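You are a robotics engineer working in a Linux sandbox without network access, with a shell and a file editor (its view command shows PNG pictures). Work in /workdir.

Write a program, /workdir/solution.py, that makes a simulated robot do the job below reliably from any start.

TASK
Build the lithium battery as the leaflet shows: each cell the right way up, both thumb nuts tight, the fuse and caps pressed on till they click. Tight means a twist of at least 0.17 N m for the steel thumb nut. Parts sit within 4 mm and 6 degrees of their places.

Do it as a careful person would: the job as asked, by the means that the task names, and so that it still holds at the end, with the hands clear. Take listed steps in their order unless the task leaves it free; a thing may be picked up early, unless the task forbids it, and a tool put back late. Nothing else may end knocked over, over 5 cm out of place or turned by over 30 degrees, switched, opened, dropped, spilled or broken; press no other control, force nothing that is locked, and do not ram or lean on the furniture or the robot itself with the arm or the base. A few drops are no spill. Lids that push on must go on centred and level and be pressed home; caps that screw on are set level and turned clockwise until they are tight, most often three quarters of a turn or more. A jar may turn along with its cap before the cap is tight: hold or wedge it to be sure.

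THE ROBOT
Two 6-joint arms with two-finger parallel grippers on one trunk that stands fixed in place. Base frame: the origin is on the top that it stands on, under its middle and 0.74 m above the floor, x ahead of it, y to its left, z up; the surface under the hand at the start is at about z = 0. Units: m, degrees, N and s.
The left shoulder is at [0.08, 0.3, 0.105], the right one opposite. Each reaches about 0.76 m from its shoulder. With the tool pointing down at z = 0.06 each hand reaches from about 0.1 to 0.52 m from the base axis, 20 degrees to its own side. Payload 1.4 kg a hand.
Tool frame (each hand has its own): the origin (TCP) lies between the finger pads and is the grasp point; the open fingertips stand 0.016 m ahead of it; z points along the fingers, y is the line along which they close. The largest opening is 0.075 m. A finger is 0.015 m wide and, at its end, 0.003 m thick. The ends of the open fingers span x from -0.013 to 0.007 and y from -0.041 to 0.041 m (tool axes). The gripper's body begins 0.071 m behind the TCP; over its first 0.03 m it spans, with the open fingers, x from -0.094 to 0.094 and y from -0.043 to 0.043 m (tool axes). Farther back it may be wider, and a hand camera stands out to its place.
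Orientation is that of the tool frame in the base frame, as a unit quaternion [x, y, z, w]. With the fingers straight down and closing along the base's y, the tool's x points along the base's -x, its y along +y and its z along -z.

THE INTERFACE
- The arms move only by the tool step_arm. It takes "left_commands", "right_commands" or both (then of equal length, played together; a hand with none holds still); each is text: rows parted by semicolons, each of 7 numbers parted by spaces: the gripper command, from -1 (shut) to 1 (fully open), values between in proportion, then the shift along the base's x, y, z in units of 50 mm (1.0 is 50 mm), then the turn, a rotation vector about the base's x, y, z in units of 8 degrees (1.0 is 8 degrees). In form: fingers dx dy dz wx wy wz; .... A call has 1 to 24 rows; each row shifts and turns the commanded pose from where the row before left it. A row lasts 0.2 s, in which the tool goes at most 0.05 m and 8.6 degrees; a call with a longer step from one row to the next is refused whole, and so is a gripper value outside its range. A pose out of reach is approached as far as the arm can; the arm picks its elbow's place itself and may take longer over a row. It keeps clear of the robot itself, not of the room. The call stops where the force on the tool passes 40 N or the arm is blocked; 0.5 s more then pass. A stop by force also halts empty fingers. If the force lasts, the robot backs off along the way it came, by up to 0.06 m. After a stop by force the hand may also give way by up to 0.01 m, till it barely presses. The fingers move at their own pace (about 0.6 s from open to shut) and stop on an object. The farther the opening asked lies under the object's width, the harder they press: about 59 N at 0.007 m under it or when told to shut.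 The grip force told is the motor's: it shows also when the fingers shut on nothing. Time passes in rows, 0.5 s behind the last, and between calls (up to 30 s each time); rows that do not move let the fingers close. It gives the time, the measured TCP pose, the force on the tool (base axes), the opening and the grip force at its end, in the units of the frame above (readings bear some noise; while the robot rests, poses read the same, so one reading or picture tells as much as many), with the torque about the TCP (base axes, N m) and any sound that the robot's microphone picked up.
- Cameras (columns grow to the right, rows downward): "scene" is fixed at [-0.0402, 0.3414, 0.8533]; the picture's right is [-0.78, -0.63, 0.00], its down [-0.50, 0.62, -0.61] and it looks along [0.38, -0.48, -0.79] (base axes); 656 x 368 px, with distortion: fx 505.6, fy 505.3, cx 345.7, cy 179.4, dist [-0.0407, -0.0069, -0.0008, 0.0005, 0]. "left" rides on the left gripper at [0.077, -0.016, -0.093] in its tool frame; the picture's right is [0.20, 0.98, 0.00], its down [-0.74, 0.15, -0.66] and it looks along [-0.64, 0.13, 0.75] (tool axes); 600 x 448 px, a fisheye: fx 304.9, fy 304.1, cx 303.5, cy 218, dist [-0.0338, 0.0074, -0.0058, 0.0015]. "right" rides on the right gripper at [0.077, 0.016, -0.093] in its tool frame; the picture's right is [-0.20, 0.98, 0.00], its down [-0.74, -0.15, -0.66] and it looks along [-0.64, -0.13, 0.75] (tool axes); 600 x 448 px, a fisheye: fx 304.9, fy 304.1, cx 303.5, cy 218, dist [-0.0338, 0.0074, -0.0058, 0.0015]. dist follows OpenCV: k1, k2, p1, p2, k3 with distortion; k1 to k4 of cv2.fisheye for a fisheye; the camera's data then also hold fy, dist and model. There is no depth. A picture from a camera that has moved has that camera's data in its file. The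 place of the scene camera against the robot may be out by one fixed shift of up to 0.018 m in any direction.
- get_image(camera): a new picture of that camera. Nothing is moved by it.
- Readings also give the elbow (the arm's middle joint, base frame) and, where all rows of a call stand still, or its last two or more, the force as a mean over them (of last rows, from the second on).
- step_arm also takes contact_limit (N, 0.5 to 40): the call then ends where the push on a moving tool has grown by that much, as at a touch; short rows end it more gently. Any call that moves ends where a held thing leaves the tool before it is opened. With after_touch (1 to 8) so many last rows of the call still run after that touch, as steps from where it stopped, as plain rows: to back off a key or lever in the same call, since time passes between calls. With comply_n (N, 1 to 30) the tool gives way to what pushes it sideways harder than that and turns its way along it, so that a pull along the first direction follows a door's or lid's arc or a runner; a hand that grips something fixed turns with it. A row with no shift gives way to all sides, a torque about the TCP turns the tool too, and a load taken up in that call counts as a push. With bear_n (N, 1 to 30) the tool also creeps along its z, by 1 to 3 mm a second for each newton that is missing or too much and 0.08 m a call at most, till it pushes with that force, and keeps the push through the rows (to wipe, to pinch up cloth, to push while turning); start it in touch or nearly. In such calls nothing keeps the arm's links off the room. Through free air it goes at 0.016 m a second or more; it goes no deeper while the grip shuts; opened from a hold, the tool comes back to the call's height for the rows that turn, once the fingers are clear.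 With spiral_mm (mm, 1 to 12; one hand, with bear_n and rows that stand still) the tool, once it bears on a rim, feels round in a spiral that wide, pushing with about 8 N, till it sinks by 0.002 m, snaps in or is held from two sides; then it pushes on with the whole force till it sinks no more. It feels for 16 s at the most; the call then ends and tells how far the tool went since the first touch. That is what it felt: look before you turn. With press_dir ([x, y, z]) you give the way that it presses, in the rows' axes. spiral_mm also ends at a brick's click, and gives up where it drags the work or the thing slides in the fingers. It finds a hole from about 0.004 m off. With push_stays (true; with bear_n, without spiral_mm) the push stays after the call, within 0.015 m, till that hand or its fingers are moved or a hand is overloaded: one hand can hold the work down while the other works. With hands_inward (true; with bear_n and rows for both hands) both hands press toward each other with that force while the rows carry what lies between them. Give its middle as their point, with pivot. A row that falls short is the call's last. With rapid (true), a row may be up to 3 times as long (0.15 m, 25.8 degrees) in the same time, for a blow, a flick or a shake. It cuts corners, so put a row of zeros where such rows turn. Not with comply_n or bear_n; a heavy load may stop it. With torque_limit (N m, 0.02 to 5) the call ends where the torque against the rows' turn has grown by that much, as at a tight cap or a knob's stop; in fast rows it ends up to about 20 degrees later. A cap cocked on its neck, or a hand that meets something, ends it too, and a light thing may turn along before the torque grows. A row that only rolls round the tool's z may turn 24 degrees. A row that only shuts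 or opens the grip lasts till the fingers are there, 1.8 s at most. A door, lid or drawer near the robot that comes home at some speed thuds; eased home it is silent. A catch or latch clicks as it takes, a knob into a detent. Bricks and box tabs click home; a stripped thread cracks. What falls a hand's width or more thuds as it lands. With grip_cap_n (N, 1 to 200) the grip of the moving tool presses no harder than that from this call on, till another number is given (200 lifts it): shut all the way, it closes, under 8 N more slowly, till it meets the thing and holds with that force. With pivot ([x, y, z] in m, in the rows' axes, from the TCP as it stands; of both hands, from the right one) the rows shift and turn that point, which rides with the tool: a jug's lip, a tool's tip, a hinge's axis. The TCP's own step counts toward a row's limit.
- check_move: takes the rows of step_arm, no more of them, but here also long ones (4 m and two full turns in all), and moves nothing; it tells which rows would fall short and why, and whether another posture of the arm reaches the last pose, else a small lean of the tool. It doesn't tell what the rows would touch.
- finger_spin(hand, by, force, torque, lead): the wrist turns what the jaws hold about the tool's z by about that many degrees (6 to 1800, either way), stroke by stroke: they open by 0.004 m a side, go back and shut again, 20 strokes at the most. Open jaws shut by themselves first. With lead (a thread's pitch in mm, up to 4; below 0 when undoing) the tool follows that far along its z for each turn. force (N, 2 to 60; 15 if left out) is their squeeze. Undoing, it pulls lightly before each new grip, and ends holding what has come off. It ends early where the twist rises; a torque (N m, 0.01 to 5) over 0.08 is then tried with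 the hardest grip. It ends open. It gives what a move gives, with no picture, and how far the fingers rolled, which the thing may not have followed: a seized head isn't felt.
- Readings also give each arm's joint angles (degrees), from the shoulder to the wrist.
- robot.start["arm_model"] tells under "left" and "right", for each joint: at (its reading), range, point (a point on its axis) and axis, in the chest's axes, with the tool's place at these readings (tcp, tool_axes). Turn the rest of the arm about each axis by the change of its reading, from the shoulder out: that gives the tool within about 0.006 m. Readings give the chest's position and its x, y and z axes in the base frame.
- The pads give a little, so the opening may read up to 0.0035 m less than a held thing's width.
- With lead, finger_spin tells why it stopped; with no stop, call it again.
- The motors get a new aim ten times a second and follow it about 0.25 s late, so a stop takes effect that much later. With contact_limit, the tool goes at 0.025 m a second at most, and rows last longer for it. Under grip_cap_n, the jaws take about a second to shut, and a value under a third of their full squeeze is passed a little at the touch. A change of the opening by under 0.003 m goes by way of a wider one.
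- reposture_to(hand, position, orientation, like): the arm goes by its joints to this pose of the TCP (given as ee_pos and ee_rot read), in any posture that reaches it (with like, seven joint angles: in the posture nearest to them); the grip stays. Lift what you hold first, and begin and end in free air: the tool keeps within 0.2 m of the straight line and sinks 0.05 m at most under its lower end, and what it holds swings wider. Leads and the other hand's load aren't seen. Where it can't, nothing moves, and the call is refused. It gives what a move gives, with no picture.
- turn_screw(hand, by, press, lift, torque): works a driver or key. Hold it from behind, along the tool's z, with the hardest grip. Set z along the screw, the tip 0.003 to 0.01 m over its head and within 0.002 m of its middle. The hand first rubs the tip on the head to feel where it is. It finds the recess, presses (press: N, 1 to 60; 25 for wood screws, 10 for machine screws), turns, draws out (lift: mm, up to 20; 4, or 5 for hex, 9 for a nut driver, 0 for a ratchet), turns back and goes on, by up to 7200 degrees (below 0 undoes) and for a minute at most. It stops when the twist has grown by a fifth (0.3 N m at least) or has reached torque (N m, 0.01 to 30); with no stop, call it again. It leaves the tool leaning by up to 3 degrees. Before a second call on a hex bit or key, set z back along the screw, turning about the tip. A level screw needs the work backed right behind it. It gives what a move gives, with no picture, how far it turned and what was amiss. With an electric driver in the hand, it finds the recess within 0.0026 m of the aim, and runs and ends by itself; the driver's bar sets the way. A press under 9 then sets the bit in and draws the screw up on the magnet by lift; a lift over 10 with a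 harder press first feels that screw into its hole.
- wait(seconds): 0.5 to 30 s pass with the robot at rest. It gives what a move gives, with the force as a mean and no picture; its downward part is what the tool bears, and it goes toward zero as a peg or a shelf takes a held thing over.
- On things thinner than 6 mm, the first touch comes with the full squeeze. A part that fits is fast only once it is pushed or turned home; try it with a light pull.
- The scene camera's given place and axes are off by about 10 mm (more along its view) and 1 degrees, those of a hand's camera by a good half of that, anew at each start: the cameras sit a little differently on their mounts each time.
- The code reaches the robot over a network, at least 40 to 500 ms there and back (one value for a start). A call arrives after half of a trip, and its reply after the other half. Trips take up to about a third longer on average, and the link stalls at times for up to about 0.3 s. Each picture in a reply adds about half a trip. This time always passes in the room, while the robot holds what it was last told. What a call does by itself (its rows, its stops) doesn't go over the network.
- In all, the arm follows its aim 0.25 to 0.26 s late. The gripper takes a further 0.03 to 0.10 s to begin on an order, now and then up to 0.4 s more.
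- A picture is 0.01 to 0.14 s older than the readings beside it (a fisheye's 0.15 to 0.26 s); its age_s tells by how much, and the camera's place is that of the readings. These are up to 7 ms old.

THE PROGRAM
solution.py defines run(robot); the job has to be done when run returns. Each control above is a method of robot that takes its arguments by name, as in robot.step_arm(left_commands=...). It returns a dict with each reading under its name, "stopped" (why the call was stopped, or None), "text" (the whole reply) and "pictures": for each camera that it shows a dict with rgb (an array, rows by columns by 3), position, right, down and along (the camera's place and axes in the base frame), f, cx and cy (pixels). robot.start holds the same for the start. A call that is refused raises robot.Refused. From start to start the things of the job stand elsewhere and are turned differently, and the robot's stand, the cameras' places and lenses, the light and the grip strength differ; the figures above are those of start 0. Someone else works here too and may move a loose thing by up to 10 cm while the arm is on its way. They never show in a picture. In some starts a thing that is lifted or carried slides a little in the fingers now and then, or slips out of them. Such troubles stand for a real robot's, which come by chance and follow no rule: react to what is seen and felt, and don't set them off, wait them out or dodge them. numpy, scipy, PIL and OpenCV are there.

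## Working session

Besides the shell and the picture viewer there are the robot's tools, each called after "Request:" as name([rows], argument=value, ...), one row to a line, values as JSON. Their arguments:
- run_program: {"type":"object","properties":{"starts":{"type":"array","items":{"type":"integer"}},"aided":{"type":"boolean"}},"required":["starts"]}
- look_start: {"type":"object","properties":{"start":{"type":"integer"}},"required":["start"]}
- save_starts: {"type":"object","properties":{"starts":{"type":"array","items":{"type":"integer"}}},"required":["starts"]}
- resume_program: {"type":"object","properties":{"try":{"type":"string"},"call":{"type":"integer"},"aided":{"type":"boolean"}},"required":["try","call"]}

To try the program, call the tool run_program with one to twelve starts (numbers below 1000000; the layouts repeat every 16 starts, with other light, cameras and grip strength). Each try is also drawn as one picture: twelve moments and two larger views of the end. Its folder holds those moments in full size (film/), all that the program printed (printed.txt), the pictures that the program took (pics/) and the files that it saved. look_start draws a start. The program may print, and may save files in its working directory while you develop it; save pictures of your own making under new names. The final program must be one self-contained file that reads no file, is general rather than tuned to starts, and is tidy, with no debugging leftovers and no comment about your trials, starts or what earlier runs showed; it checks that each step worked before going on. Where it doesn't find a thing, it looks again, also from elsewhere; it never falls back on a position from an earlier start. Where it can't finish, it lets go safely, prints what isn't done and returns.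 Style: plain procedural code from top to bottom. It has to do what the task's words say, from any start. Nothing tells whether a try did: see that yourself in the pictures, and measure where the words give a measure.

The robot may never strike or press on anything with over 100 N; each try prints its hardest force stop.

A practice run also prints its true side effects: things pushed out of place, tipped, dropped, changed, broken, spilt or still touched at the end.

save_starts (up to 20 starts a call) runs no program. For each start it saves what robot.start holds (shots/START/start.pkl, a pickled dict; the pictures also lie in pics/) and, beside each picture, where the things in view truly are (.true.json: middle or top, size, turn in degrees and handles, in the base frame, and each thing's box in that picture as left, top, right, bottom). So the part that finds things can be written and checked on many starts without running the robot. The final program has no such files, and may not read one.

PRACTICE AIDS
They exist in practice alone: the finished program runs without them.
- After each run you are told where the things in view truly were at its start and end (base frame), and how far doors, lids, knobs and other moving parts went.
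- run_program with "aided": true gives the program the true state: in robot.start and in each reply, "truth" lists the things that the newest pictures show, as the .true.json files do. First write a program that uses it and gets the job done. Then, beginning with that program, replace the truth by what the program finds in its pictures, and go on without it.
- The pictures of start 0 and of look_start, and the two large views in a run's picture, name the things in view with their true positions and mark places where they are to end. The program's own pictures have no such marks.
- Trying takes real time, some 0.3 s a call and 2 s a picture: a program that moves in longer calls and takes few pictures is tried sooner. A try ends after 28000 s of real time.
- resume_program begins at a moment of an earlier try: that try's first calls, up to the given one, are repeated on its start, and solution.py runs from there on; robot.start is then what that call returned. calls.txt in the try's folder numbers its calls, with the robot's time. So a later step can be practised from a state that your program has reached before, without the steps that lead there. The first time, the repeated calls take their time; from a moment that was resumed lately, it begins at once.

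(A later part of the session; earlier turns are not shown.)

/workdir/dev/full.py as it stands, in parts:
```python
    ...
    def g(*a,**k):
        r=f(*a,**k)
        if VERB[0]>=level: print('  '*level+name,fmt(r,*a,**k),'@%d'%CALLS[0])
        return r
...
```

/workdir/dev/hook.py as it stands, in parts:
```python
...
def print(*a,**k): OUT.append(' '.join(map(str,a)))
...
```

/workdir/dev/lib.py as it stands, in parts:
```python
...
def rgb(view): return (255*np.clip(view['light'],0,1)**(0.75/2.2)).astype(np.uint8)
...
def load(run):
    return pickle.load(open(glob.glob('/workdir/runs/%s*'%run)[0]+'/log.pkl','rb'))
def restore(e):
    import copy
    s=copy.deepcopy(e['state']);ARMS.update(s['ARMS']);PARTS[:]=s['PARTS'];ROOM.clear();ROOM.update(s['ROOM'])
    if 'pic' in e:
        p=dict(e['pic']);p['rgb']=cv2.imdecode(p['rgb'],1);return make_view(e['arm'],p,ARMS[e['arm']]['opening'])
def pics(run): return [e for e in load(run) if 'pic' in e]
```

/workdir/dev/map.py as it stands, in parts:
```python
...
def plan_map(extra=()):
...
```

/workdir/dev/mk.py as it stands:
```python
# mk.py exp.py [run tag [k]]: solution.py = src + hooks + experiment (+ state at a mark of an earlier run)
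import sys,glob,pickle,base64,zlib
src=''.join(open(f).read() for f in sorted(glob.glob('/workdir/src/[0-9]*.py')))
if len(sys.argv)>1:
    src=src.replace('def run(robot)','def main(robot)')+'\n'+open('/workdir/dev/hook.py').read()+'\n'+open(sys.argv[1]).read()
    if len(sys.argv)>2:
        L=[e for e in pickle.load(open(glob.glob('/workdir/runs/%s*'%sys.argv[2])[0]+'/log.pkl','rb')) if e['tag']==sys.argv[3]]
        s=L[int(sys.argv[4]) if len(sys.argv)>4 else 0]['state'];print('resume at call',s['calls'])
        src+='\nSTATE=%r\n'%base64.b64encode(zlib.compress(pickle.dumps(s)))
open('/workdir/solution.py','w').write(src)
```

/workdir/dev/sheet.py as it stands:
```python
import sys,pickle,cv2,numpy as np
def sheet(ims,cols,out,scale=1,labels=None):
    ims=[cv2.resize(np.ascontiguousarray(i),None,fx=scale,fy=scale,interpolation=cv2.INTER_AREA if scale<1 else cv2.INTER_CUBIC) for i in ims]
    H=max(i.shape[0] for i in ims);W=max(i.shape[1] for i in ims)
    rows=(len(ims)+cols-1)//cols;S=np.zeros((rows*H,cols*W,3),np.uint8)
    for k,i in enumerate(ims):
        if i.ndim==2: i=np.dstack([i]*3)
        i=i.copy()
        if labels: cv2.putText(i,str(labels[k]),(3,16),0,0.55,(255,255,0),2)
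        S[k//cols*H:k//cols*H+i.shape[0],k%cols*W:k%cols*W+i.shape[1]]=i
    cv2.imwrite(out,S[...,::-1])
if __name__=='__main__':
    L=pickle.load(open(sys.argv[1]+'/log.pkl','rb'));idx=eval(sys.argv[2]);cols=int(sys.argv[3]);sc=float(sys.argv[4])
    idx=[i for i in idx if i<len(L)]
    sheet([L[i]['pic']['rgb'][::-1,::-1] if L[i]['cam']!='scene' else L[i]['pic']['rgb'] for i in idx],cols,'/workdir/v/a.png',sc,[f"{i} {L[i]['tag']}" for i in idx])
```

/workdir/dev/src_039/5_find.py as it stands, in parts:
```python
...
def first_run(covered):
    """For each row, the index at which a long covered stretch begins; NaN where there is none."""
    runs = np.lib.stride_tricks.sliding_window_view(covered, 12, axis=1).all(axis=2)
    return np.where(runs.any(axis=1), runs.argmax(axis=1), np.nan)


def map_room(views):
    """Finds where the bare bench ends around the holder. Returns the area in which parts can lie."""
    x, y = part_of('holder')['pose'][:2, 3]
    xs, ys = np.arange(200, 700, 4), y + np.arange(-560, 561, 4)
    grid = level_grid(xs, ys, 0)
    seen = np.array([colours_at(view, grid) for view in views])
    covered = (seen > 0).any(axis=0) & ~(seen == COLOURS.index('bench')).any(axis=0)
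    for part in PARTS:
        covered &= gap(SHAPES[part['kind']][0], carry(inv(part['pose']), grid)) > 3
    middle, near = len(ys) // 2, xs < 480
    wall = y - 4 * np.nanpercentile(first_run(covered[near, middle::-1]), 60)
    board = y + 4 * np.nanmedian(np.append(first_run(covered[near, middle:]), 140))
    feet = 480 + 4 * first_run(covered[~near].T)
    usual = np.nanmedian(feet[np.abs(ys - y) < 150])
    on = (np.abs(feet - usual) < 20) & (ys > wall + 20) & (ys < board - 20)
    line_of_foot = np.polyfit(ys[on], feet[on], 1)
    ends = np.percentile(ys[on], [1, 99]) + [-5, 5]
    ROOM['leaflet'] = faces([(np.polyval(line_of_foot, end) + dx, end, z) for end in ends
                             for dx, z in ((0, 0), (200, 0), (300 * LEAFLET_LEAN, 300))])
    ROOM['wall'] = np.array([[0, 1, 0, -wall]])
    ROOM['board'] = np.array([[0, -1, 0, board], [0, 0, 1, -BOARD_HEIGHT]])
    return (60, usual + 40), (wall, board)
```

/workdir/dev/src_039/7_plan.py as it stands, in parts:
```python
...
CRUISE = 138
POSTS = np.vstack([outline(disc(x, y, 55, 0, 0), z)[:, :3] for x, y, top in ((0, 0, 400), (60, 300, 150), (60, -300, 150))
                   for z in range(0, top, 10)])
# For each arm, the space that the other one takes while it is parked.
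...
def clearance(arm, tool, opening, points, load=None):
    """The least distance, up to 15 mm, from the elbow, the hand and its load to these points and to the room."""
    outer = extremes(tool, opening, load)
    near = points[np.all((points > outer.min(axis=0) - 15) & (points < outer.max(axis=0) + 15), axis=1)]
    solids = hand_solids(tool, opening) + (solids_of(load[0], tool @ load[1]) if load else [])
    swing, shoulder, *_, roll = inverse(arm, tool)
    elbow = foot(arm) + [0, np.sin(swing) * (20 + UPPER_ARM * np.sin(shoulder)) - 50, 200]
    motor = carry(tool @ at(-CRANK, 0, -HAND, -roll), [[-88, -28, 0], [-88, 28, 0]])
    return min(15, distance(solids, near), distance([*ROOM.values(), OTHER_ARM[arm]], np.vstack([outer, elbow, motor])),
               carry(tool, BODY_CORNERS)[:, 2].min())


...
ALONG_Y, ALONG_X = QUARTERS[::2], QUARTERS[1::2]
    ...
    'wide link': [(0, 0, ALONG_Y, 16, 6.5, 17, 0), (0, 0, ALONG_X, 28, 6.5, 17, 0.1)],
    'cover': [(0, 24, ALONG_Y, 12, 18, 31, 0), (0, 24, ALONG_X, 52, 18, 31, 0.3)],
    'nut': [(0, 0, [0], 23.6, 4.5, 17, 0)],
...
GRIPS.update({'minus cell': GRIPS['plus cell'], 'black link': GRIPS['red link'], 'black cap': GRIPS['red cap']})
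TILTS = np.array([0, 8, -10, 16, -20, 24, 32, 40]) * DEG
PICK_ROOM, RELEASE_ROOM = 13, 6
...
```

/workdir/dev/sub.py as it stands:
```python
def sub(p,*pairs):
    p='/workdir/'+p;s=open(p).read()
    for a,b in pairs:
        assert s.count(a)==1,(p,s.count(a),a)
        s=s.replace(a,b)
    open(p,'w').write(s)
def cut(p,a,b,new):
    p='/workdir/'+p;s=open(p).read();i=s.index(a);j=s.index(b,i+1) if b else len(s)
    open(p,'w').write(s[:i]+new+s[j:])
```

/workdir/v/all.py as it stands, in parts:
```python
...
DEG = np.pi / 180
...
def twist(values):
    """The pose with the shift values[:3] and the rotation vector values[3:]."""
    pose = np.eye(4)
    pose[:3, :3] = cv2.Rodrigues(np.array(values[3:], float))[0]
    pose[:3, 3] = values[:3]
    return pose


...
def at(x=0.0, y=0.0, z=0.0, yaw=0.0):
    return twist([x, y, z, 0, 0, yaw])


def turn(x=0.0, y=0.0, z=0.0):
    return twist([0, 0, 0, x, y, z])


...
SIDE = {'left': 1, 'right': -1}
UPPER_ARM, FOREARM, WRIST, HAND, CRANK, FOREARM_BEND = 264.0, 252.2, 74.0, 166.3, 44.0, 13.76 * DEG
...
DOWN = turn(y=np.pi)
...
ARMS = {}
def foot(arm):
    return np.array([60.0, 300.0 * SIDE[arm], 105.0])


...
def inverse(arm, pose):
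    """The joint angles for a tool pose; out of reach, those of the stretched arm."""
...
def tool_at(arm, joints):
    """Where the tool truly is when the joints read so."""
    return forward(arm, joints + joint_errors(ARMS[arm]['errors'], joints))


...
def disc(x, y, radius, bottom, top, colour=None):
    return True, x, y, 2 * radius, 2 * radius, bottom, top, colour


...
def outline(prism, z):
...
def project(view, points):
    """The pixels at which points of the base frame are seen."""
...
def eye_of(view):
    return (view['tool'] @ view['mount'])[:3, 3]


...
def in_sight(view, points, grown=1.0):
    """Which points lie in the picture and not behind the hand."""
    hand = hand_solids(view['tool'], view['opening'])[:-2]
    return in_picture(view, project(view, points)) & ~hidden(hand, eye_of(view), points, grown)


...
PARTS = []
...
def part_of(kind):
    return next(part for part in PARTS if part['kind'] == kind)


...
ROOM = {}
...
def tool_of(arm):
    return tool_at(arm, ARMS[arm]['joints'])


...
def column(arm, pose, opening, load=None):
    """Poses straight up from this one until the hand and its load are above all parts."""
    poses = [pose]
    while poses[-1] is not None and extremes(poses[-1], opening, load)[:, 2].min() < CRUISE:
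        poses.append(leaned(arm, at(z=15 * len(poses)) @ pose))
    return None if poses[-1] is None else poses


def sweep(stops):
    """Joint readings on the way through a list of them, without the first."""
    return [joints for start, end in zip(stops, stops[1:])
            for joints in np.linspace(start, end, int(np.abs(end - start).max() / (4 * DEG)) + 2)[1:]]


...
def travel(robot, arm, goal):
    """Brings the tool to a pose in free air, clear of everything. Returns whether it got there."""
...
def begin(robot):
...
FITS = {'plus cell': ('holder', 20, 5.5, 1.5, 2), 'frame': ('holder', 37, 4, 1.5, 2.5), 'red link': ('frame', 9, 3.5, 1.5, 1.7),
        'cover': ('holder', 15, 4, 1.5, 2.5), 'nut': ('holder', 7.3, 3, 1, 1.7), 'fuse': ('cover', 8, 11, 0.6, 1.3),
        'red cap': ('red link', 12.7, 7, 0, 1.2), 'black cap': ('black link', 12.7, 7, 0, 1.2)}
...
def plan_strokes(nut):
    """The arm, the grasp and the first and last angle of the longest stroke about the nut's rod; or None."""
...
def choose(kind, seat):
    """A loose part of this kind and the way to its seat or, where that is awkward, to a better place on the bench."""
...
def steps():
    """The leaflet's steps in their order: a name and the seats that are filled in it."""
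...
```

```bash
cd /workdir; export OMP_NUM_THREADS=1; cat > /tmp/g.py <<'E'
exec(open('/workdir/dev/lib.py').read())
import copy
S={}
for d in sorted(glob.glob('/workdir/runs/03[89]*')):
    L=pickle.load(open(d+'/log.pkl','rb'));e=[e for e in L if e['tag'].startswith('begin')]
    if e: S[int(d.split('start')[1])%16]=e[0]['state']
print(sorted(S))
pickle.dump(S,open('/workdir/v/states.pkl','wb'))
x=pickle.load(open('/workdir/v/parts30.pkl','rb'));print(type(x),[type(a) for a in x] if isinstance(x,(tuple,list)) else x.keys())
E
python3 /tmp/g.py; cat dev/t6.py | head -30
```

```text
[0, 1, 2, 3, 4, 5, 6, 7, 8, 9, 10, 11, 12, 13]
<class 'tuple'> [<class 'list'>, <class 'dict'>]
exec(open('/workdir/dev/lib.py').read())
def go(d):
    n=d.split('start')[1];V,A=pickle.load(open('/workdir/v/cal%s.pkl'%n,'rb'));ARMS.update(A);PARTS.clear();t=time.time();txt=''
    for v in V: v.pop('colours',0)
    find_parts(V,['holder'],BENCH);find_parts(V,['cover','frame'],around(PARTS[0]['pose'],400))
    area=map_room(V)
    for g in (['plus cell','minus cell'],['wide link','red link','black link'],['fuse','red cap','nut','black cap']): find_parts(V,g,area)
    H=PARTS[0]['pose'];m=marks_shown(V,H)-marks_shown(V,H@at(yaw=np.pi))
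    if m<0: PARTS[0]['pose']=H@at(yaw=np.pi)
    for k in NEEDED: txt+=' '+k[0]+k.split()[-1][0]+''.join(' %d'%(p['sure']*100) for p in PARTS if p['kind']==k)
    print(n,len(PARTS),txt,'m%.1f'%m,np.round(np.ravel(area))[1:],'t%.0f'%(time.time()-t),flush=True)
    pickle.dump((list(PARTS),dict(ROOM)),open('/workdir/v/parts%s.pkl'%n,'wb'))
if __name__=='__main__':
    from multiprocessing import Pool
    cv2.setNumThreads(1)
    Pool(2).map(go,SETS[:int(sys.argv[1])],1)
```

```bash
cd /workdir; export OMP_NUM_THREADS=1; cat > /tmp/g.py <<'E'
exec(open('/workdir/dev/map.py').read().split("if __name__")[0])
S=pickle.load(open('/workdir/v/states.pkl','rb'))
for k,n in((14,30),(15,31)):
    P,R=pickle.load(open('/workdir/v/parts%d.pkl'%n,'rb'))
    for p in P: p['seat']=at() if p['kind']=='holder' else None
    S[k]=dict(S[0],PARTS=P,ROOM=R)
pickle.dump(S,open('/workdir/v/states.pkl','wb'))
ims=[]
for k in range(16): restore({'state':S[k]});ims.append(plan_map()[:, 30:1090])
sheet(ims,4,'/workdir/v/a.png',0.45,[str(k) for k in range(16)])
E
python3 /tmp/g.py
cat > dev/pl.py <<'E'
# pl.py layouts... : dry run of the planner
exec(open('/workdir/dev/lib.py').read())
S=pickle.load(open('/workdir/v/states.pkl','rb'))
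def tag(w): return '%s%.1f/%d'%(w['arm'][0],w['cost'],round(np.arcsin(w['grasp'][2,0])/DEG))
def go(k):
    restore({'state':S[k]});t=time.time();o='L%d'%k
    if 'blocked_later' in globals():
        for part,way in blocked_later(): o+=' [early %s %s]'%(part['kind'],tag(way));part['pose']=way['end']
    for name,seats in steps():
        for kind,seat in seats:
            for _ in range(4):
                part,way=choose(kind,seat)
                if way['cost']==np.inf: o+=' FAIL-'+kind;break
                if 'seat' in way:
                    if way['cost']>1.7: o+=' %s:%s'%(kind,tag(way))
                    break
                o+=' (%s %s)'%(part['kind'],tag(way));part['pose']=way['end'];part['moves']=part.get('moves',0)+1
            A=part_of(FITS[kind][0]);part.update(seat=A['seat']@seat,pose=A['pose']@seat)
        if name=='nuts':
            for n in [p for p in PARTS if p['kind']=='nut']:
                s=plan_strokes(n);o+=' st%d'%((s['last']-s['first'])/DEG) if s else ' NOSTROKE'
    print(o,'t%.0f'%(time.time()-t),flush=True)
if __name__=='__main__':
    from multiprocessing import Pool
    Pool(2).map(go,[int(a) for a in sys.argv[1:]] or range(16),1)
E
timeout 570 python3 dev/pl.py
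```

```text
L0 st135 st239 t25
L1 (plus cell l1.2/0) st240 st142 t36
L2 st232 st239 FAIL-fuse t24
L4 st240 st157 t32
L3 (plus cell l1.2/0) (frame r1.4/0) (red link l0.9/0) FAIL-cover st194 st240 t66
L5 (plus cell l1.1/0) st232 st255 (fuse r1.3/-24) t43
L7 (red link l0.9/10) st239 st239 t36
L6 (minus cell l1.2/0) frame:r1.7/10 (red link l0.9/10) st225 st232 t82
L8 (red link r1.6/20) st239 st232 t45
L9 st232 st232 t25
L10 st157 st239 t31
L11 frame:r1.7/-24 st232 st232 t50
L12 st239 st240 t35
L13 FAIL-cover st239 st164 FAIL-black cap t47
L14 st239 st157 t44
L15 st239 st239 t29
```

View /workdir/v/a.png

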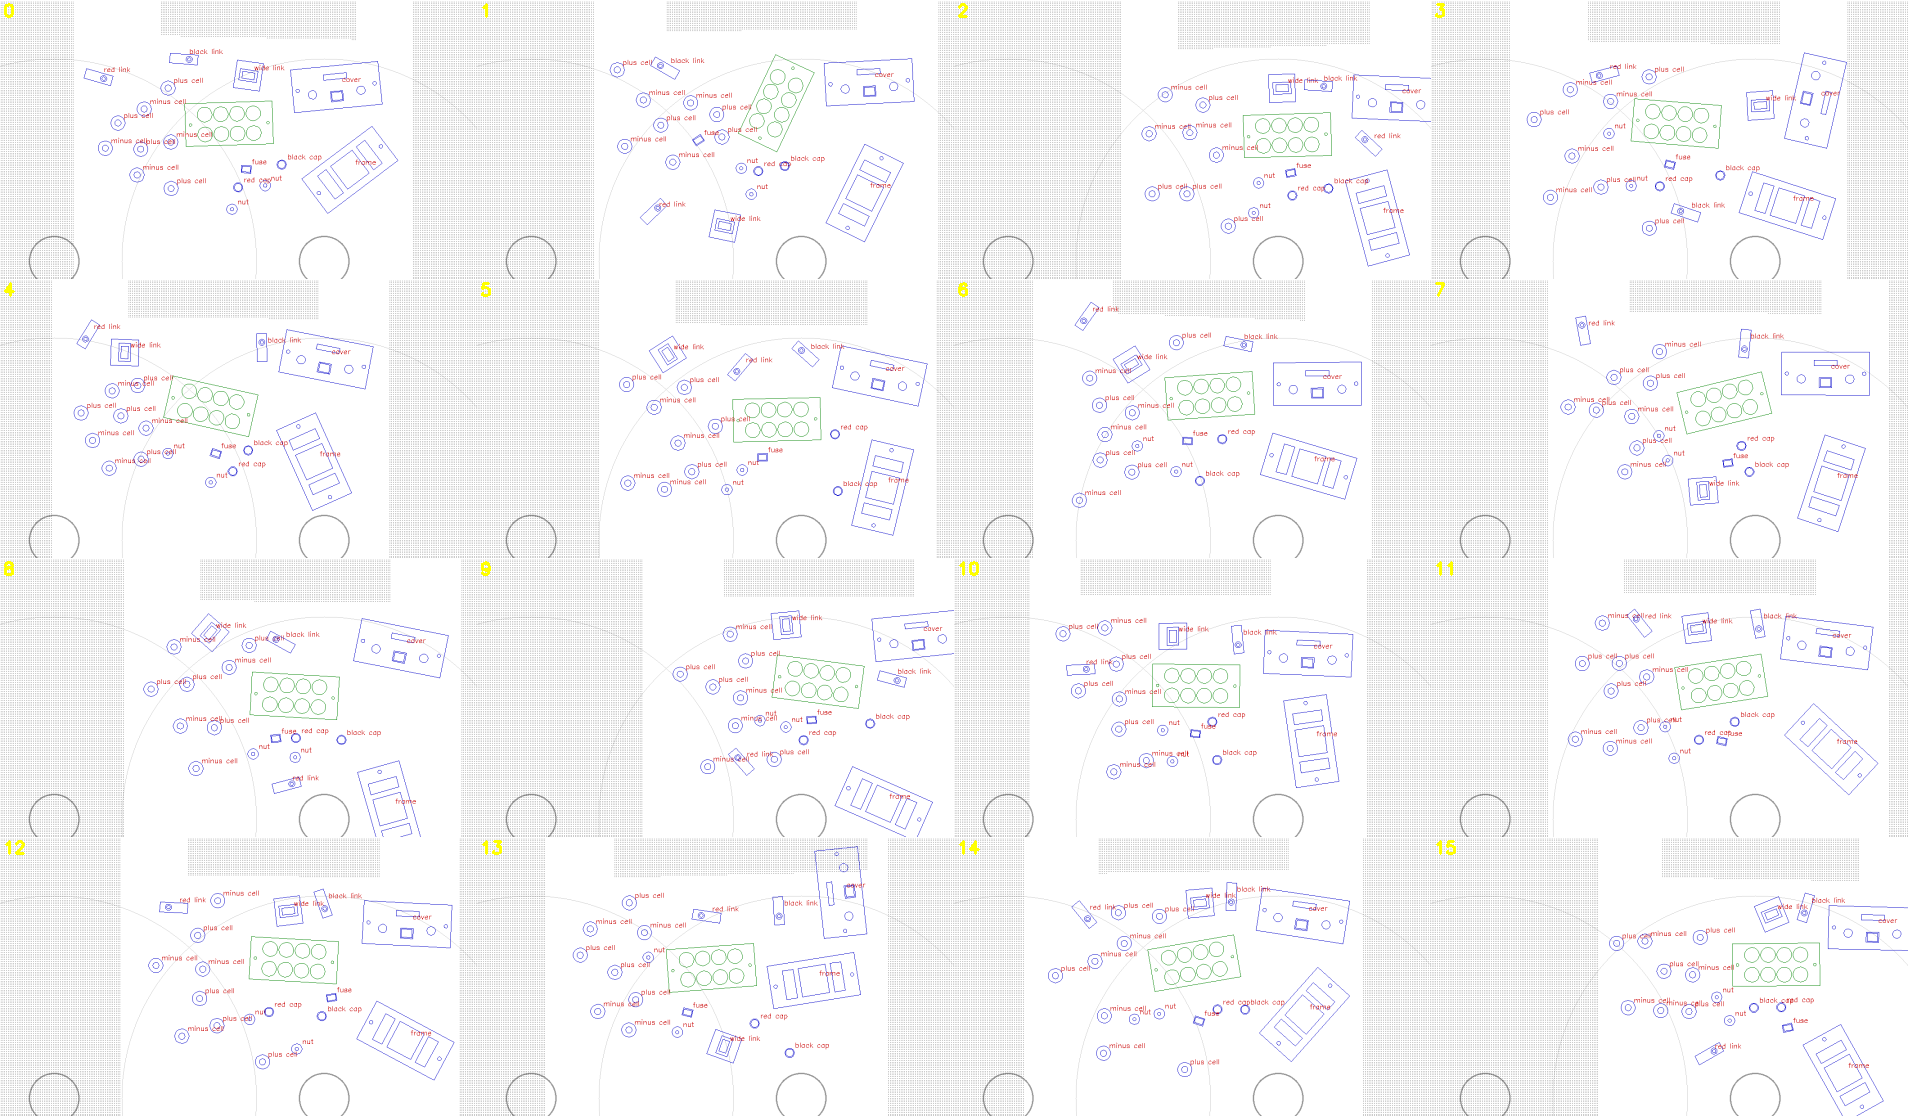

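```bash
cd /workdir; export OMP_NUM_THREADS=1; cat > /tmp/g.py <<'E'
exec(open('/workdir/dev/lib.py').read())
ims=[]
for run in('039_start77','039_start72'):
  C=[]
  for e in pics(run)[:60]:
    v=restore(e)
    for a in SIDE:
        p=np.array([[*foot(a)[:2],z] for z in (0,100)])
        if in_sight(v,p).all(): C.append((norm(eye_of(v)-p[0]),len(C),v,a))
  for d,_,v,a in sorted(C)[:5:2]:
    im=cv2.resize(rgb(v),None,fx=2,fy=2)
    for z in (0,50,100,150):
      for r,c in((55,(0,255,0)),(35,(255,0,0))):
        for u in project(v,outline(disc(*foot(a)[:2],r,0,0),z)[:,:3])*2: cv2.circle(im,tuple(u.round().astype(int)),1,c,-1)
    u=np.clip(project(v,[[*foot(a)[:2],60]])[0]*2,220,[980,676]).astype(int);ims.append(im[u[1]-220:u[1]+220,u[0]-220:u[0]+220][::-1,::-1])
sheet(ims,3,'/workdir/v/a.png',1.0,['']*len(ims))
E
python3 /tmp/g.py
```

```text
(no output)
```

View /workdir/v/a.png

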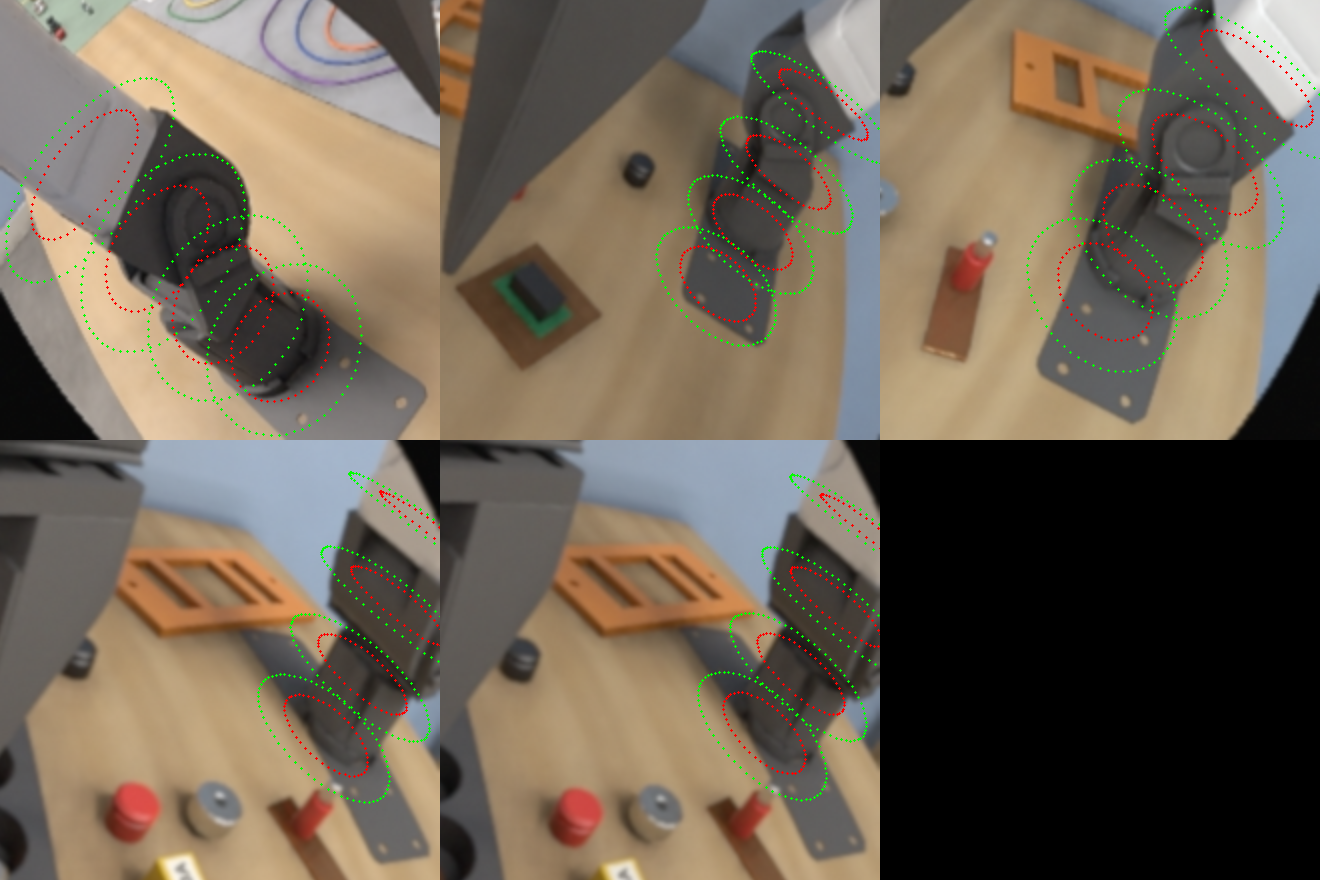

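```bash
cd /workdir; export OMP_NUM_THREADS=1; grep -n -i "leant" runs/03[89]*/{out,printed,calls}.txt | cut -c1-220 | head; cat > /tmp/g.py <<'E'
exec(open('/workdir/dev/lib.py').read())
for e in pics('039_start72'):
    if 278<e['state']['calls']<304:
        v=restore(e);print(e['state']['calls'],e['tag'],e['arm'],(v['joints']/DEG).round(),v['tool'][:3,3].round())
print(ROOM['wall'])
E
python3 /tmp/g.py; ls runs/039_start72/film | head -20; sed -n '286,288p;300p' runs/039_start72/calls.txt | cut -c1-200
```

```text
runs/039_start72/out.txt:147:  TEXT@286 the right forearm leant on something, up to 14 N
runs/039_start72/out.txt:153:  TEXT@288 the right forearm leant on something, up to 13 N
runs/039_start72/out.txt:162:  TEXT@300 the right forearm leant on something, up to 20 N
280 watch right [ 12.   1. 117.  62.  -1. -72.] [ 308. -288.   66.]
284 leave right [ 12.  -1. 110.  70.  -1. -71.] [ 306. -289.  102.]
291 reach_for right [-93. -17. 109.  84.  -2.  73.] [  92. -486.  169.]
293 reach_for right [-92. -13. 133.  59.  -1.  74.] [  96. -485.   51.]
295 reach_for right [-92. -11. 138.  51.  -1.  74.] [  96. -485.   23.]
299 pick right [-92. -18. 109.  84.  -2.  74.] [  97. -482.  167.]
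[[  0.     1.     0.   602.73]]
00_0s.png
01_33s.png
02_74s.png
03_109s.png
04_144s.png
05_186s.png
06_246s.png
07_311s.png
08_390s.png
09_494s.png
10_664s.png
11_828s.png
286 631.8 s step_arm
287 632.8 s step_arm
288 646.7 s step_arm
300 677.8 s step_arm
```

```bash
cd /workdir; export OMP_NUM_THREADS=1; cat > /tmp/g.py <<'E'
exec(open('/workdir/dev/lib.py').read())
import types
P=pics('039_start72')
def follow(robot,arm,path,**k):
    print(len(path));print((np.array(path[::max(1,len(path)//22)])/DEG).round());return {'stopped':None}
e=[e for e in P if e['state']['calls']==284][0];restore(e);g=[e for e in P if e['state']['calls']==291][0]
goal=tool_at('right',g['state']['ARMS']['right']['joints']);ARMS['right']['told opening']=25
travel(None,'right',goal)
im=cv2.imread('/workdir/runs/039_start72/film/10_664s.png');print(im.shape)
E
python3 /tmp/g.py
```

```text
44
[[ 13.  -1. 108.  74.  -1. -71.]
 [ 13.  -1. 101.  81.  -1. -71.]
 [ 13.  -1.  97.  84.  -1. -71.]
 [  7.  -2.  98.  84.  -1. -64.]
 [  1.  -3.  98.  84.  -1. -56.]
 [ -5.  -3.  99.  84.  -1. -48.]
 [-10.  -4.  99.  84.  -1. -40.]
 [-16.  -5. 100.  84.  -1. -32.]
 [-22.  -6. 101.  84.  -1. -25.]
 [-28.  -7. 101.  84.  -1. -17.]
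 [-33.  -8. 102.  84.  -1.  -9.]
 [-39.  -9. 103.  84.  -1.  -1.]
 [-45. -10. 103.  84.  -1.   7.]
 [-51. -11. 104.  84.  -1.  14.]
 [-56. -11. 105.  84.  -1.  22.]
 [-62. -12. 105.  84.  -2.  30.]
 [-68. -13. 106.  84.  -2.  38.]
 [-73. -14. 106.  84.  -2.  46.]
 [-79. -15. 107.  84.  -2.  53.]
 [-85. -16. 108.  84.  -2.  61.]
 [-91. -17. 108.  84.  -2.  69.]
 [-93. -17. 109.  84.  -2.  73.]]
(400, 640, 3)
```

View /workdir/runs/039_start72/film/10_664s.png

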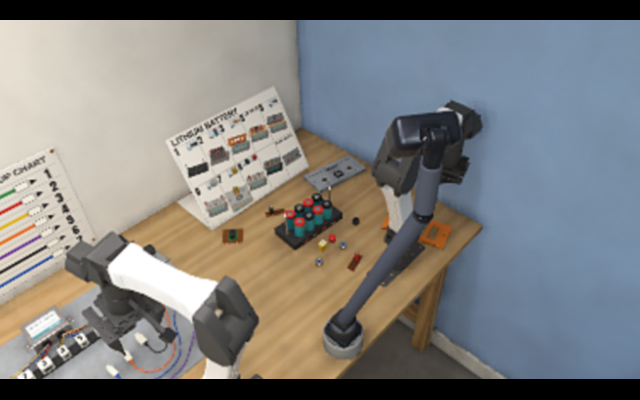

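```bash
cd /workdir; sed -n '280,302p' runs/039_start72/calls.txt | tr '\n' ';'; echo; sed -n '140,168p' runs/039_start72/out.txt | cut -c1-200; grep -l "leant" runs/*/out.txt runs/*/printed.txt 2>/dev/null
```

```text
280 600.9 s get_image;281 605.1 s step_arm;282 606.5 s step_arm;283 607.8 s step_arm;284 607.9 s get_image;285 629.7 s step_arm;286 631.8 s step_arm;287 632.8 s step_arm;288 646.7 s step_arm;289 647.7 s step_arm;290 664.2 s step_arm;291 664.3 s get_image;292 666.9 s step_arm;293 667.0 s get_image;294 668.4 s step_arm;295 668.5 s get_image;296 670.7 s step_arm;297 672.1 s step_arm;298 675.2 s step_arm;299 675.3 s get_image;300 677.8 s step_arm;301 679.9 s step_arm;302 680.9 s step_arm;
  enter True @278
      off [ 0.7 -0.6 -0.2 -0.  -0.2 -0. ] F [0.6 0.5 4.2] @280
    height_over -0.2 [ 0.7 -0.6 -0.2 -0.  -0.2 -0. ] @280
  push_home True @280
  leave True @284
# begin frame call 284 pic 105 t 906 cpu 108
  STOP@286 stopped in row 8 (right hand): the arm was blocked; the commanded pose is now the measured one
  TEXT@286 the right forearm leant on something, up to 14 N
  reach_for False @286
  pick False frame right c1.90 tilt10 w28.9  @286
  free_hand None @287
  search True @287
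  STOP@288 stopped in row 4 (right hand): the arm was blocked; the commanded pose is now the measured one
  TEXT@288 the right forearm leant on something, up to 13 N
  reach_for False @288
  pick False frame right c1.90 tilt10 w28.9  @288
  free_hand None @289
  search True @289
  reach_for True @296
  pick True frame right c1.99 tilt-0 w15.4 [ 1.1  0.7  0.6 -0.   0.8  0.4] @299
# put frame call 299 pic 109 t 1039 cpu 148
  STOP@300 stopped in row 8 (right hand): the arm was blocked; the commanded pose is now the measured one
  TEXT@300 the right forearm leant on something, up to 20 N
  approach False @300
      off [-4.2  0.4 72.7 -2.  -0.2 -0.2] F [-1.7  0.  -1.8] @304
      off [-2.2  1.4 48.4  0.5 -0.3 -0. ] F [-1.6 -0.5  0.5] @306
  approach True @306
    next_aim  @306
      off [ 0.   0.7 40.5  0.7  0.4 -0.2] F [-0.4 -0.6 -0.5] @309
runs/039_start72/out.txt
runs/020_start1/printed.txt
runs/021_start0/printed.txt
```

```bash
cd /workdir; export OMP_NUM_THREADS=1; cat > /tmp/g.py <<'E'
import glob,pickle,numpy as np
np.set_printoptions(suppress=True,precision=2,linewidth=200)
for d in sorted(glob.glob('/workdir/shots/*'),key=lambda s:int(s.split('/')[-1])):
    s=pickle.load(open(d+'/start.pkl','rb'));p=s['pictures']
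    k=[c for c in p if c not in('left','right')][0]
    print(d.split('/')[-1],k,(np.array(p[k]['position'])*1000).round(),np.array(p[k]['along']),[ (x,s[x]) for x in s if 'head' in x],s['chest position'])
E
python3 /tmp/g.py; grep -m1 "head pan" runs/03[89]*/out.txt | cut -c1-150
```

```text
0 scene [-40. 341. 853.] [ 0.38 -0.48 -0.79] [] [-0.0, -0.0001, 0.1052]
1 scene [  10. -275. 1022.] [ 0.32  0.1  -0.94] [] [0.0001, 0.0, 0.105]
2 scene [-287.  360.  740.] [ 0.55 -0.61 -0.57] [] [-0.0, -0.0, 0.105]
3 scene [  20.  123. 1068.] [ 0.31 -0.2  -0.93] [] [0.0, -0.0, 0.105]
4 scene [-65. -26. 616.] [ 0.62 -0.17 -0.76] [('head pan, tilt', [-15.2, 49.7])] [0.0001, -0.0001, 0.105]
5 scene [-87. -48. 604.] [ 0.45 -0.3  -0.84] [('head pan, tilt', [-33.3, 57.2])] [0.0, -0.0, 0.1049]
6 scene [ 87. 350. 898.] [ 0.28 -0.44 -0.85] [] [-0.0001, -0.0, 0.105]
7 scene [-176. -119. 1335.] [ 0.37  0.   -0.93] [] [-0.0, 0.0001, 0.105]
8 scene [  -7. -198. 1115.] [ 0.25  0.03 -0.97] [] [0.0001, -0.0002, 0.1052]
9 scene [-100. -130. 1113.] [ 0.37 -0.03 -0.93] [] [0.0, 0.0001, 0.1049]
10 scene [ 104. -166. 1046.] [ 0.24  0.06 -0.97] [] [0.0001, 0.0, 0.1054]
11 scene [ 105. -110. 1094.] [ 0.24 -0.01 -0.97] [] [0.0, -0.0001, 0.105]
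12 scene [ 39. 471. 824.] [ 0.32 -0.6  -0.73] [] [-0.0, 0.0001, 0.1049]
13 scene [109. 376. 946.] [ 0.23 -0.5  -0.84] [] [-0.0001, -0.0, 0.1051]
14 scene [-179.  464.  644.] [ 0.61 -0.55 -0.57] [] [-0.0002, -0.0001, 0.105]
15 scene [-152. -295. 1449.] [ 0.29  0.06 -0.95] [] [-0.0002, 0.0, 0.105]
runs/039_start67/out.txt:  TEXT@1 head pan, tilt: [-14.3, 55.2]
runs/039_start69/out.txt:  TEXT@1 head pan, tilt: [-18.8, 58.5]
```

```bash
cd /workdir; export OMP_NUM_THREADS=1; cat > /tmp/g.py <<'E'
import glob,cv2,sys
sys.path.insert(0,'/workdir/dev')
from sheet import sheet
D=sorted(glob.glob('/workdir/runs/03[89]*'))
sheet([cv2.imread(sorted(glob.glob(d+'/film/*'))[0])[20:380,100:600,::-1] for d in D],4,'/workdir/v/a.png',0.75,[d[-2:] for d in D])
E
python3 /tmp/g.py
```

```text
(no output)
```

View /workdir/v/a.png

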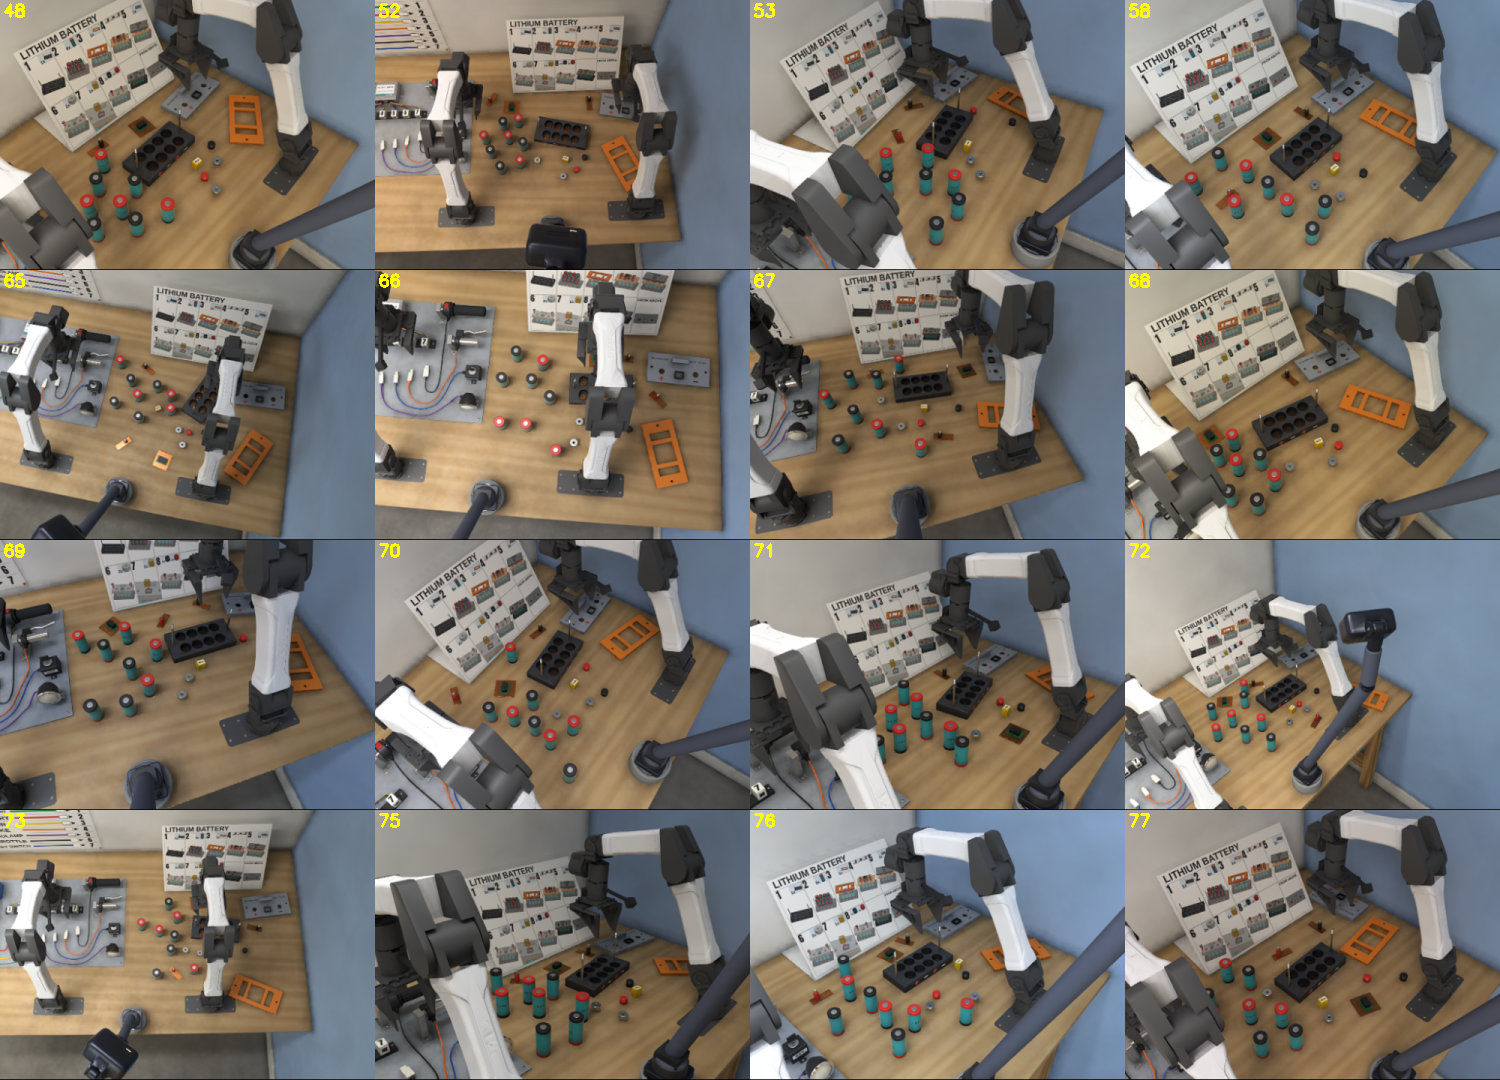

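```bash
cd /workdir; export OMP_NUM_THREADS=1; cat > /tmp/g.py <<'E'
exec(open('/workdir/dev/lib.py').read())
L=load('039_start72')
def chain(q):
    p=at(*foot('right'),q[0])@twist([20,0,0,0,q[1],0]);e=p@twist([0,0,UPPER_ARM,0,q[2]-FOREARM_BEND,0]);w=e@twist([0,0,FOREARM,0,0,0]);return e[:3,3].round(),w[:3,3].round()
def follow(robot,arm,path,**k):
    for i,q in enumerate(path[:40]):
        if i in SH: print(i,(q/DEG).round(),*chain(q),tool_at(arm,q)[:3,3].round())
    return {'stopped':None}
e=[e for e in L if e['tag']=='put frame'][0];restore(e);g=[e for e in L if e['state']['calls']==304 and 'pic' in e][0]
SH=range(0,20,2);travel(None,'right',tool_at('right',g['state']['ARMS']['right']['joints']))
e=[e for e in L if e['tag']=='begin frame'][0];restore(e)
part,way=choose('frame',at(z=76));ARMS['right']['told opening']=way['width']+13;SH=range(22,40,2)
travel(None,'right',column('right', way['start'] @ way['grasp'], 29)[-1])
E
python3 /tmp/g.py
```

```text
0 [-93. -18. 109.  84.  -2.  74.] [  63. -240.  357.] [  51. -487.  409.] [  96. -482.  167.]
2 [-85. -15. 107.  84.  -2.  76.] [  55. -250.  360.] [  78. -496.  411.] [ 122. -486.  169.]
4 [-77. -13. 105.  84.  -2.  78.] [  51. -261.  362.] [ 108. -501.  413.] [ 150. -486.  171.]
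6 [-69. -11. 103.  84.  -2.  80.] [  49. -272.  364.] [ 139. -502.  414.] [ 179. -482.  172.]
8 [-61.  -9. 101.  84.  -1.  82.] [  50. -282.  366.] [ 171. -498.  415.] [ 209. -474.  173.]
10 [-53.  -7.  99.  84.  -1.  84.] [  54. -292.  367.] [ 204. -489.  416.] [ 238. -460.  174.]
12 [-45.  -4.  97.  84.  -1.  86.] [  60. -300.  368.] [ 236. -474.  416.] [ 267. -442.  174.]
14 [-37.  -2.  95.  83.  -1.  88.] [  68. -306.  369.] [ 267. -454.  415.] [ 293. -419.  174.]
16 [-29.   0.  93.  83.  -1.  90.] [  78. -310.  369.] [ 295. -429.  415.] [ 318. -391.  173.]
18 [-21.   2.  91.  83.  -1.  93.] [  88. -311.  369.] [ 320. -399.  414.] [ 338. -359.  172.]
22 [-48.  -9. 104.  84.  -7.   0.] [  47. -286.  366.] [ 213. -472.  404.] [ 191. -424.  163.]
24 [-55.  -9. 104.  84.  -8.   8.] [  47. -281.  365.] [ 190. -485.  404.] [ 180. -431.  164.]
26 [-62. -10. 105.  84.  -8.  16.] [  47. -276.  365.] [ 165. -496.  404.] [ 170. -438.  164.]
28 [-69. -11. 106.  84.  -9.  24.] [  49. -271.  364.] [ 140. -503.  403.] [ 159. -446.  165.]
30 [-75. -12. 107.  84. -10.  32.] [  51. -266.  363.] [ 114. -507.  403.] [ 148. -454.  166.]
32 [-82. -13. 107.  84. -10.  40.] [  55. -262.  362.] [  89. -508.  403.] [ 136. -462.  167.]
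34 [-89. -14. 108.  84. -11.  48.] [  59. -258.  362.] [  64. -506.  402.] [ 123. -471.  167.]
36 [-96. -15. 109.  84. -12.  55.] [  65. -254.  361.] [  40. -502.  402.] [ 108. -479.  168.]
38 [-102.  -15.  110.   84.  -12.   63.] [  71. -251.  360.] [  18. -494.  401.] [  91. -486.  169.]
```

```bash
cd /workdir; export OMP_NUM_THREADS=1; cat > dev/e11.py <<'E'
def chain(q):
    p=at(*foot('right'),q[0])@twist([20,0,0,0,q[1],0]);e=p@twist([0,0,UPPER_ARM,0,q[2]-FOREARM_BEND,0]);w=e@twist([0,0,FOREARM,0,0,0]);return w[:3,3].round()
TAIL=14
def dev(robot):
    begin(robot);a='right'
    for sw,z in((-75,410),(-45,410),(-75,300)):
      def Q(sw,r): return inverse(a,at(60,-300,z-240,sw*DEG)@at(r)@DOWN@turn(z=0))
      q=Q(0,120);follow(robot,a,sweep([ARMS[a]['joints'],Q(0,150),Q(sw,110)]))
      for r in range(120,330,8):
        rep=follow(robot,a,[Q(sw,r)]*2)
        if rep['stopped'] or 'leant' in rep['text']: print(sw,z,r,chain(ARMS[a]['joints']),tool_of(a)[:3,3].round());break
      follow(robot,a,sweep([ARMS[a]['joints'],Q(sw,110),Q(0,150)]))
E
python3 dev/mk.py dev/e11.py; python3 - <<'E'
import pickle
S=pickle.load(open('/workdir/v/states.pkl','rb'));print({k:(round(-S[k]['ROOM']['wall'][0,3]),round(S[k]['PARTS'][0]['pose'][1,3])) for k in sorted(S)})
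E
```

```text
{0: (-497, -89), 1: (-605, -245), 2: (-701, -321), 3: (-505, -125), 4: (-444, -48), 5: (-598, -246), 6: (-509, -149), 7: (-596, -232), 8: (-603, -235), 9: (-718, -338), 10: (-494, -118), 11: (-597, -225), 12: (-601, -233), 13: (-493, -101), 14: (-490, -114), 15: (-699, -347)}
```

Request:
run_program(starts=[72,77,73])

```text
start 72: the program ran to its end; ended at 70 s after 65 calls; force stops 0; side effects: none; picture: runs/040_start72/film.png
truly, at the start (base frame, m): 
truly, at the end (base frame, m): 
  STOP@10 stopped in row 2 (right hand): the arm was blocked (forearm on something outside); the commanded pose is now the measured one
  TEXT@10 the right forearm leant on something, up to 17 N
-75 410 176 [ 113. -506.  407.] [ 100. -460.  167.]
  TEXT@33 the right forearm leant on something, up to 6 N
-45 410 272 [ 281. -520.  413.] [ 245. -484.  174.]
  TEXT@34 the right forearm leant on something, up to 5 N

start 77: the program ran to its end; ended at 55 s after 58 calls; force stops 0; side effects: bat base is still touched; picture: runs/040_start77/film.png
truly, at the start (base frame, m): 
truly, at the end (base frame, m): 
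  TEXT@45 hardest press of base, trunk or arm so far: 34 N
  TEXT@46 hardest press of base, trunk or arm so far: 34 N
  TEXT@47 hardest press of base, trunk or arm so far: 34 N
  TEXT@48 hardest press of base, trunk or arm so far: 34 N
  TEXT@49 hardest press of base, trunk or arm so far: 34 N
  TEXT@50 hardest press of base, trunk or arm so far: 34 N
  TEXT@51 hardest press of base, trunk or arm so far: 34 N
  TEXT@52 hardest press of base, trunk or arm so far: 34 N
  TEXT@53 hardest press of base, trunk or arm so far: 34 N
  TEXT@54 hardest press of base, trunk or arm so far: 34 N
  TEXT@55 hardest press of base, trunk or arm so far: 34 N
  TEXT@56 hardest press of base, trunk or arm so far: 34 N
  TEXT@57 hardest press of base, trunk or arm so far: 34 N
  TEXT@58 hardest press of base, trunk or arm so far: 34 N

start 73: the program ran to its end; ended at 108 s after 85 calls; force stops 0; side effects: bat cell2 is still touched; picture: runs/040_start73/film.png
truly, at the start (base frame, m): 
truly, at the end (base frame, m): 
  STOP@22 stopped in row 2 (right hand): the arm was blocked; the commanded pose is now the measured one
  TEXT@22 the right forearm leant on something, up to 16 N
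-75 410 272 [ 140. -602.  411.] [ 129. -559.  170.]
```

```bash
cd /workdir; export OMP_NUM_THREADS=1; python3 - <<'E'
exec(open('dev/sub.py').read())
sub('src/7_plan.py',
('''POSTS = np.vstack([outline(disc(x, y, 55, 0, 0), z)[:, :3] for x, y, top in ((0, 0, 400), (60, 300, 150), (60, -300, 150))
                   for z in range(0, top, 10)])''',
'''# Points on the mast and on the arms' feet and shoulders.
POSTS = np.vstack([outline(disc(x, y, 42 if y and z < 70 else 55, 0, 0), z)[:, :3]
                   for x, y, top in ((0, 0, 400), (60, 300, 150), (60, -300, 150)) for z in range(0, top, 10)])'''),
('[[-88, -28, 0], [-88, 28, 0]]','[[-108, -32, 0], [-108, 32, 0]]'),
('[0, 8, -10, 16, -20, 24, 32, 40]','[0, 8, -10, 16, -20, 24, -28, 32, 40]'),
("(0, 24, ALONG_X, 52, 18, 31, 0.3)","(0, 24, ALONG_X, 52, 18, 31, 0.6)"))
sub('src/5_find.py',
('''    line_of_foot = np.polyfit(ys[on], feet[on], 1)
    ends = np.percentile(ys[on], [1, 99]) + [-5, 5]
''','''    ends = y + [-4, 4] * np.nan_to_num(first_run(~np.array([on[middle::-1], on[middle:]])), nan=middle) + [-10, 10]
    line_of_foot = np.polyfit(ys[on], feet[on], 1)
'''))
E
cat > /tmp/g.py <<'E'
exec(open('/workdir/dev/lib.py').read())
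S=pickle.load(open('/workdir/v/states.pkl','rb'))
for d in sorted(glob.glob('/workdir/runs/03[89]*')):
    L=pickle.load(open(d+'/log.pkl','rb'));e=[e for e in L if e['tag'].startswith('begin')][0];V=[restore(x) for x in L if x['tag']=='survey_view']
    restore(e);old=ROOM['leaflet']
    for v in V: v.update(tool=tool_at(v['arm'],v['joints']),mount=ARMS[v['arm']]['mount'])
    PARTS[:]=PARTS[:3];map_room(V);k=int(d.split('start')[1])%16;S[k]['ROOM']=dict(ROOM);y=PARTS[0]['pose'][1,3]
    f=lambda P:sorted(round(-p[3]/p[1]-y) for p in P if abs(p[1])>.99)
    print(d[-2:],f(old),f(ROOM['leaflet']),round(-ROOM['wall'][0,3]-y),end=' | ')
pickle.dump(S,open('/workdir/v/states.pkl','wb'))
E
python3 /tmp/g.py
```

```text
48 [-282, 154] [-294, 10] -408 | 52 [-238, 186] [-250, 34] -396 | 53 [-202, 226] [-214, 58] -352 | 58 [-166, 258] [-178, 98] -376 | 65 [-178, 246] [-190, 86] -360 | 66 [-182, 246] [-194, 78] -380 | 67 [-230, 198] [-242, 46] -380 | 68 [-238, 186] [-250, 30] -396 | 69 [-202, 226] [-214, 66] -352 | 70 [-210, 218] [-222, 74] -360 | 71 [-218, 210] [-230, 50] -364 | 72 [-214, 210] [-226, 50] -368 | 73 [-214, 210] [-226, 38] -380 | 75 [-210, 218] [-222, 54] -372 | 76 [-190, 238] [-202, 74] -368 | 77 [-347, 218] [-222, 58] -392 | 
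```

```bash
cd /workdir; export OMP_NUM_THREADS=1; cat > /tmp/g.py <<'E'
exec(open('/workdir/dev/lib.py').read())
_f=first_run
def first_run(c):
    if len(c)==2:
        for r in c: print(''.join('.' if x else '#' for x in r))
    return _f(c)
for d in ('039_start66','039_start77','039_start70'):
    L=load(d);e=[e for e in L if e['tag'].startswith('begin')][0];V=[restore(x) for x in L if x['tag']=='survey_view']
    restore(e)
    for v in V: v.update(tool=tool_at(v['arm'],v['joints']),mount=ARMS[v['arm']]['mount'])
    PARTS[:]=PARTS[:3];map_room(V)
E
python3 /tmp/g.py
```

```text
##############################################...............................................................................................
#################..........................###################...............................................................................
#####################################################...............................#.......#................................................
############..........................#################......................................................................................
#####################################################........................................................................................
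##########.#####..................#...#################......................................................................................
```

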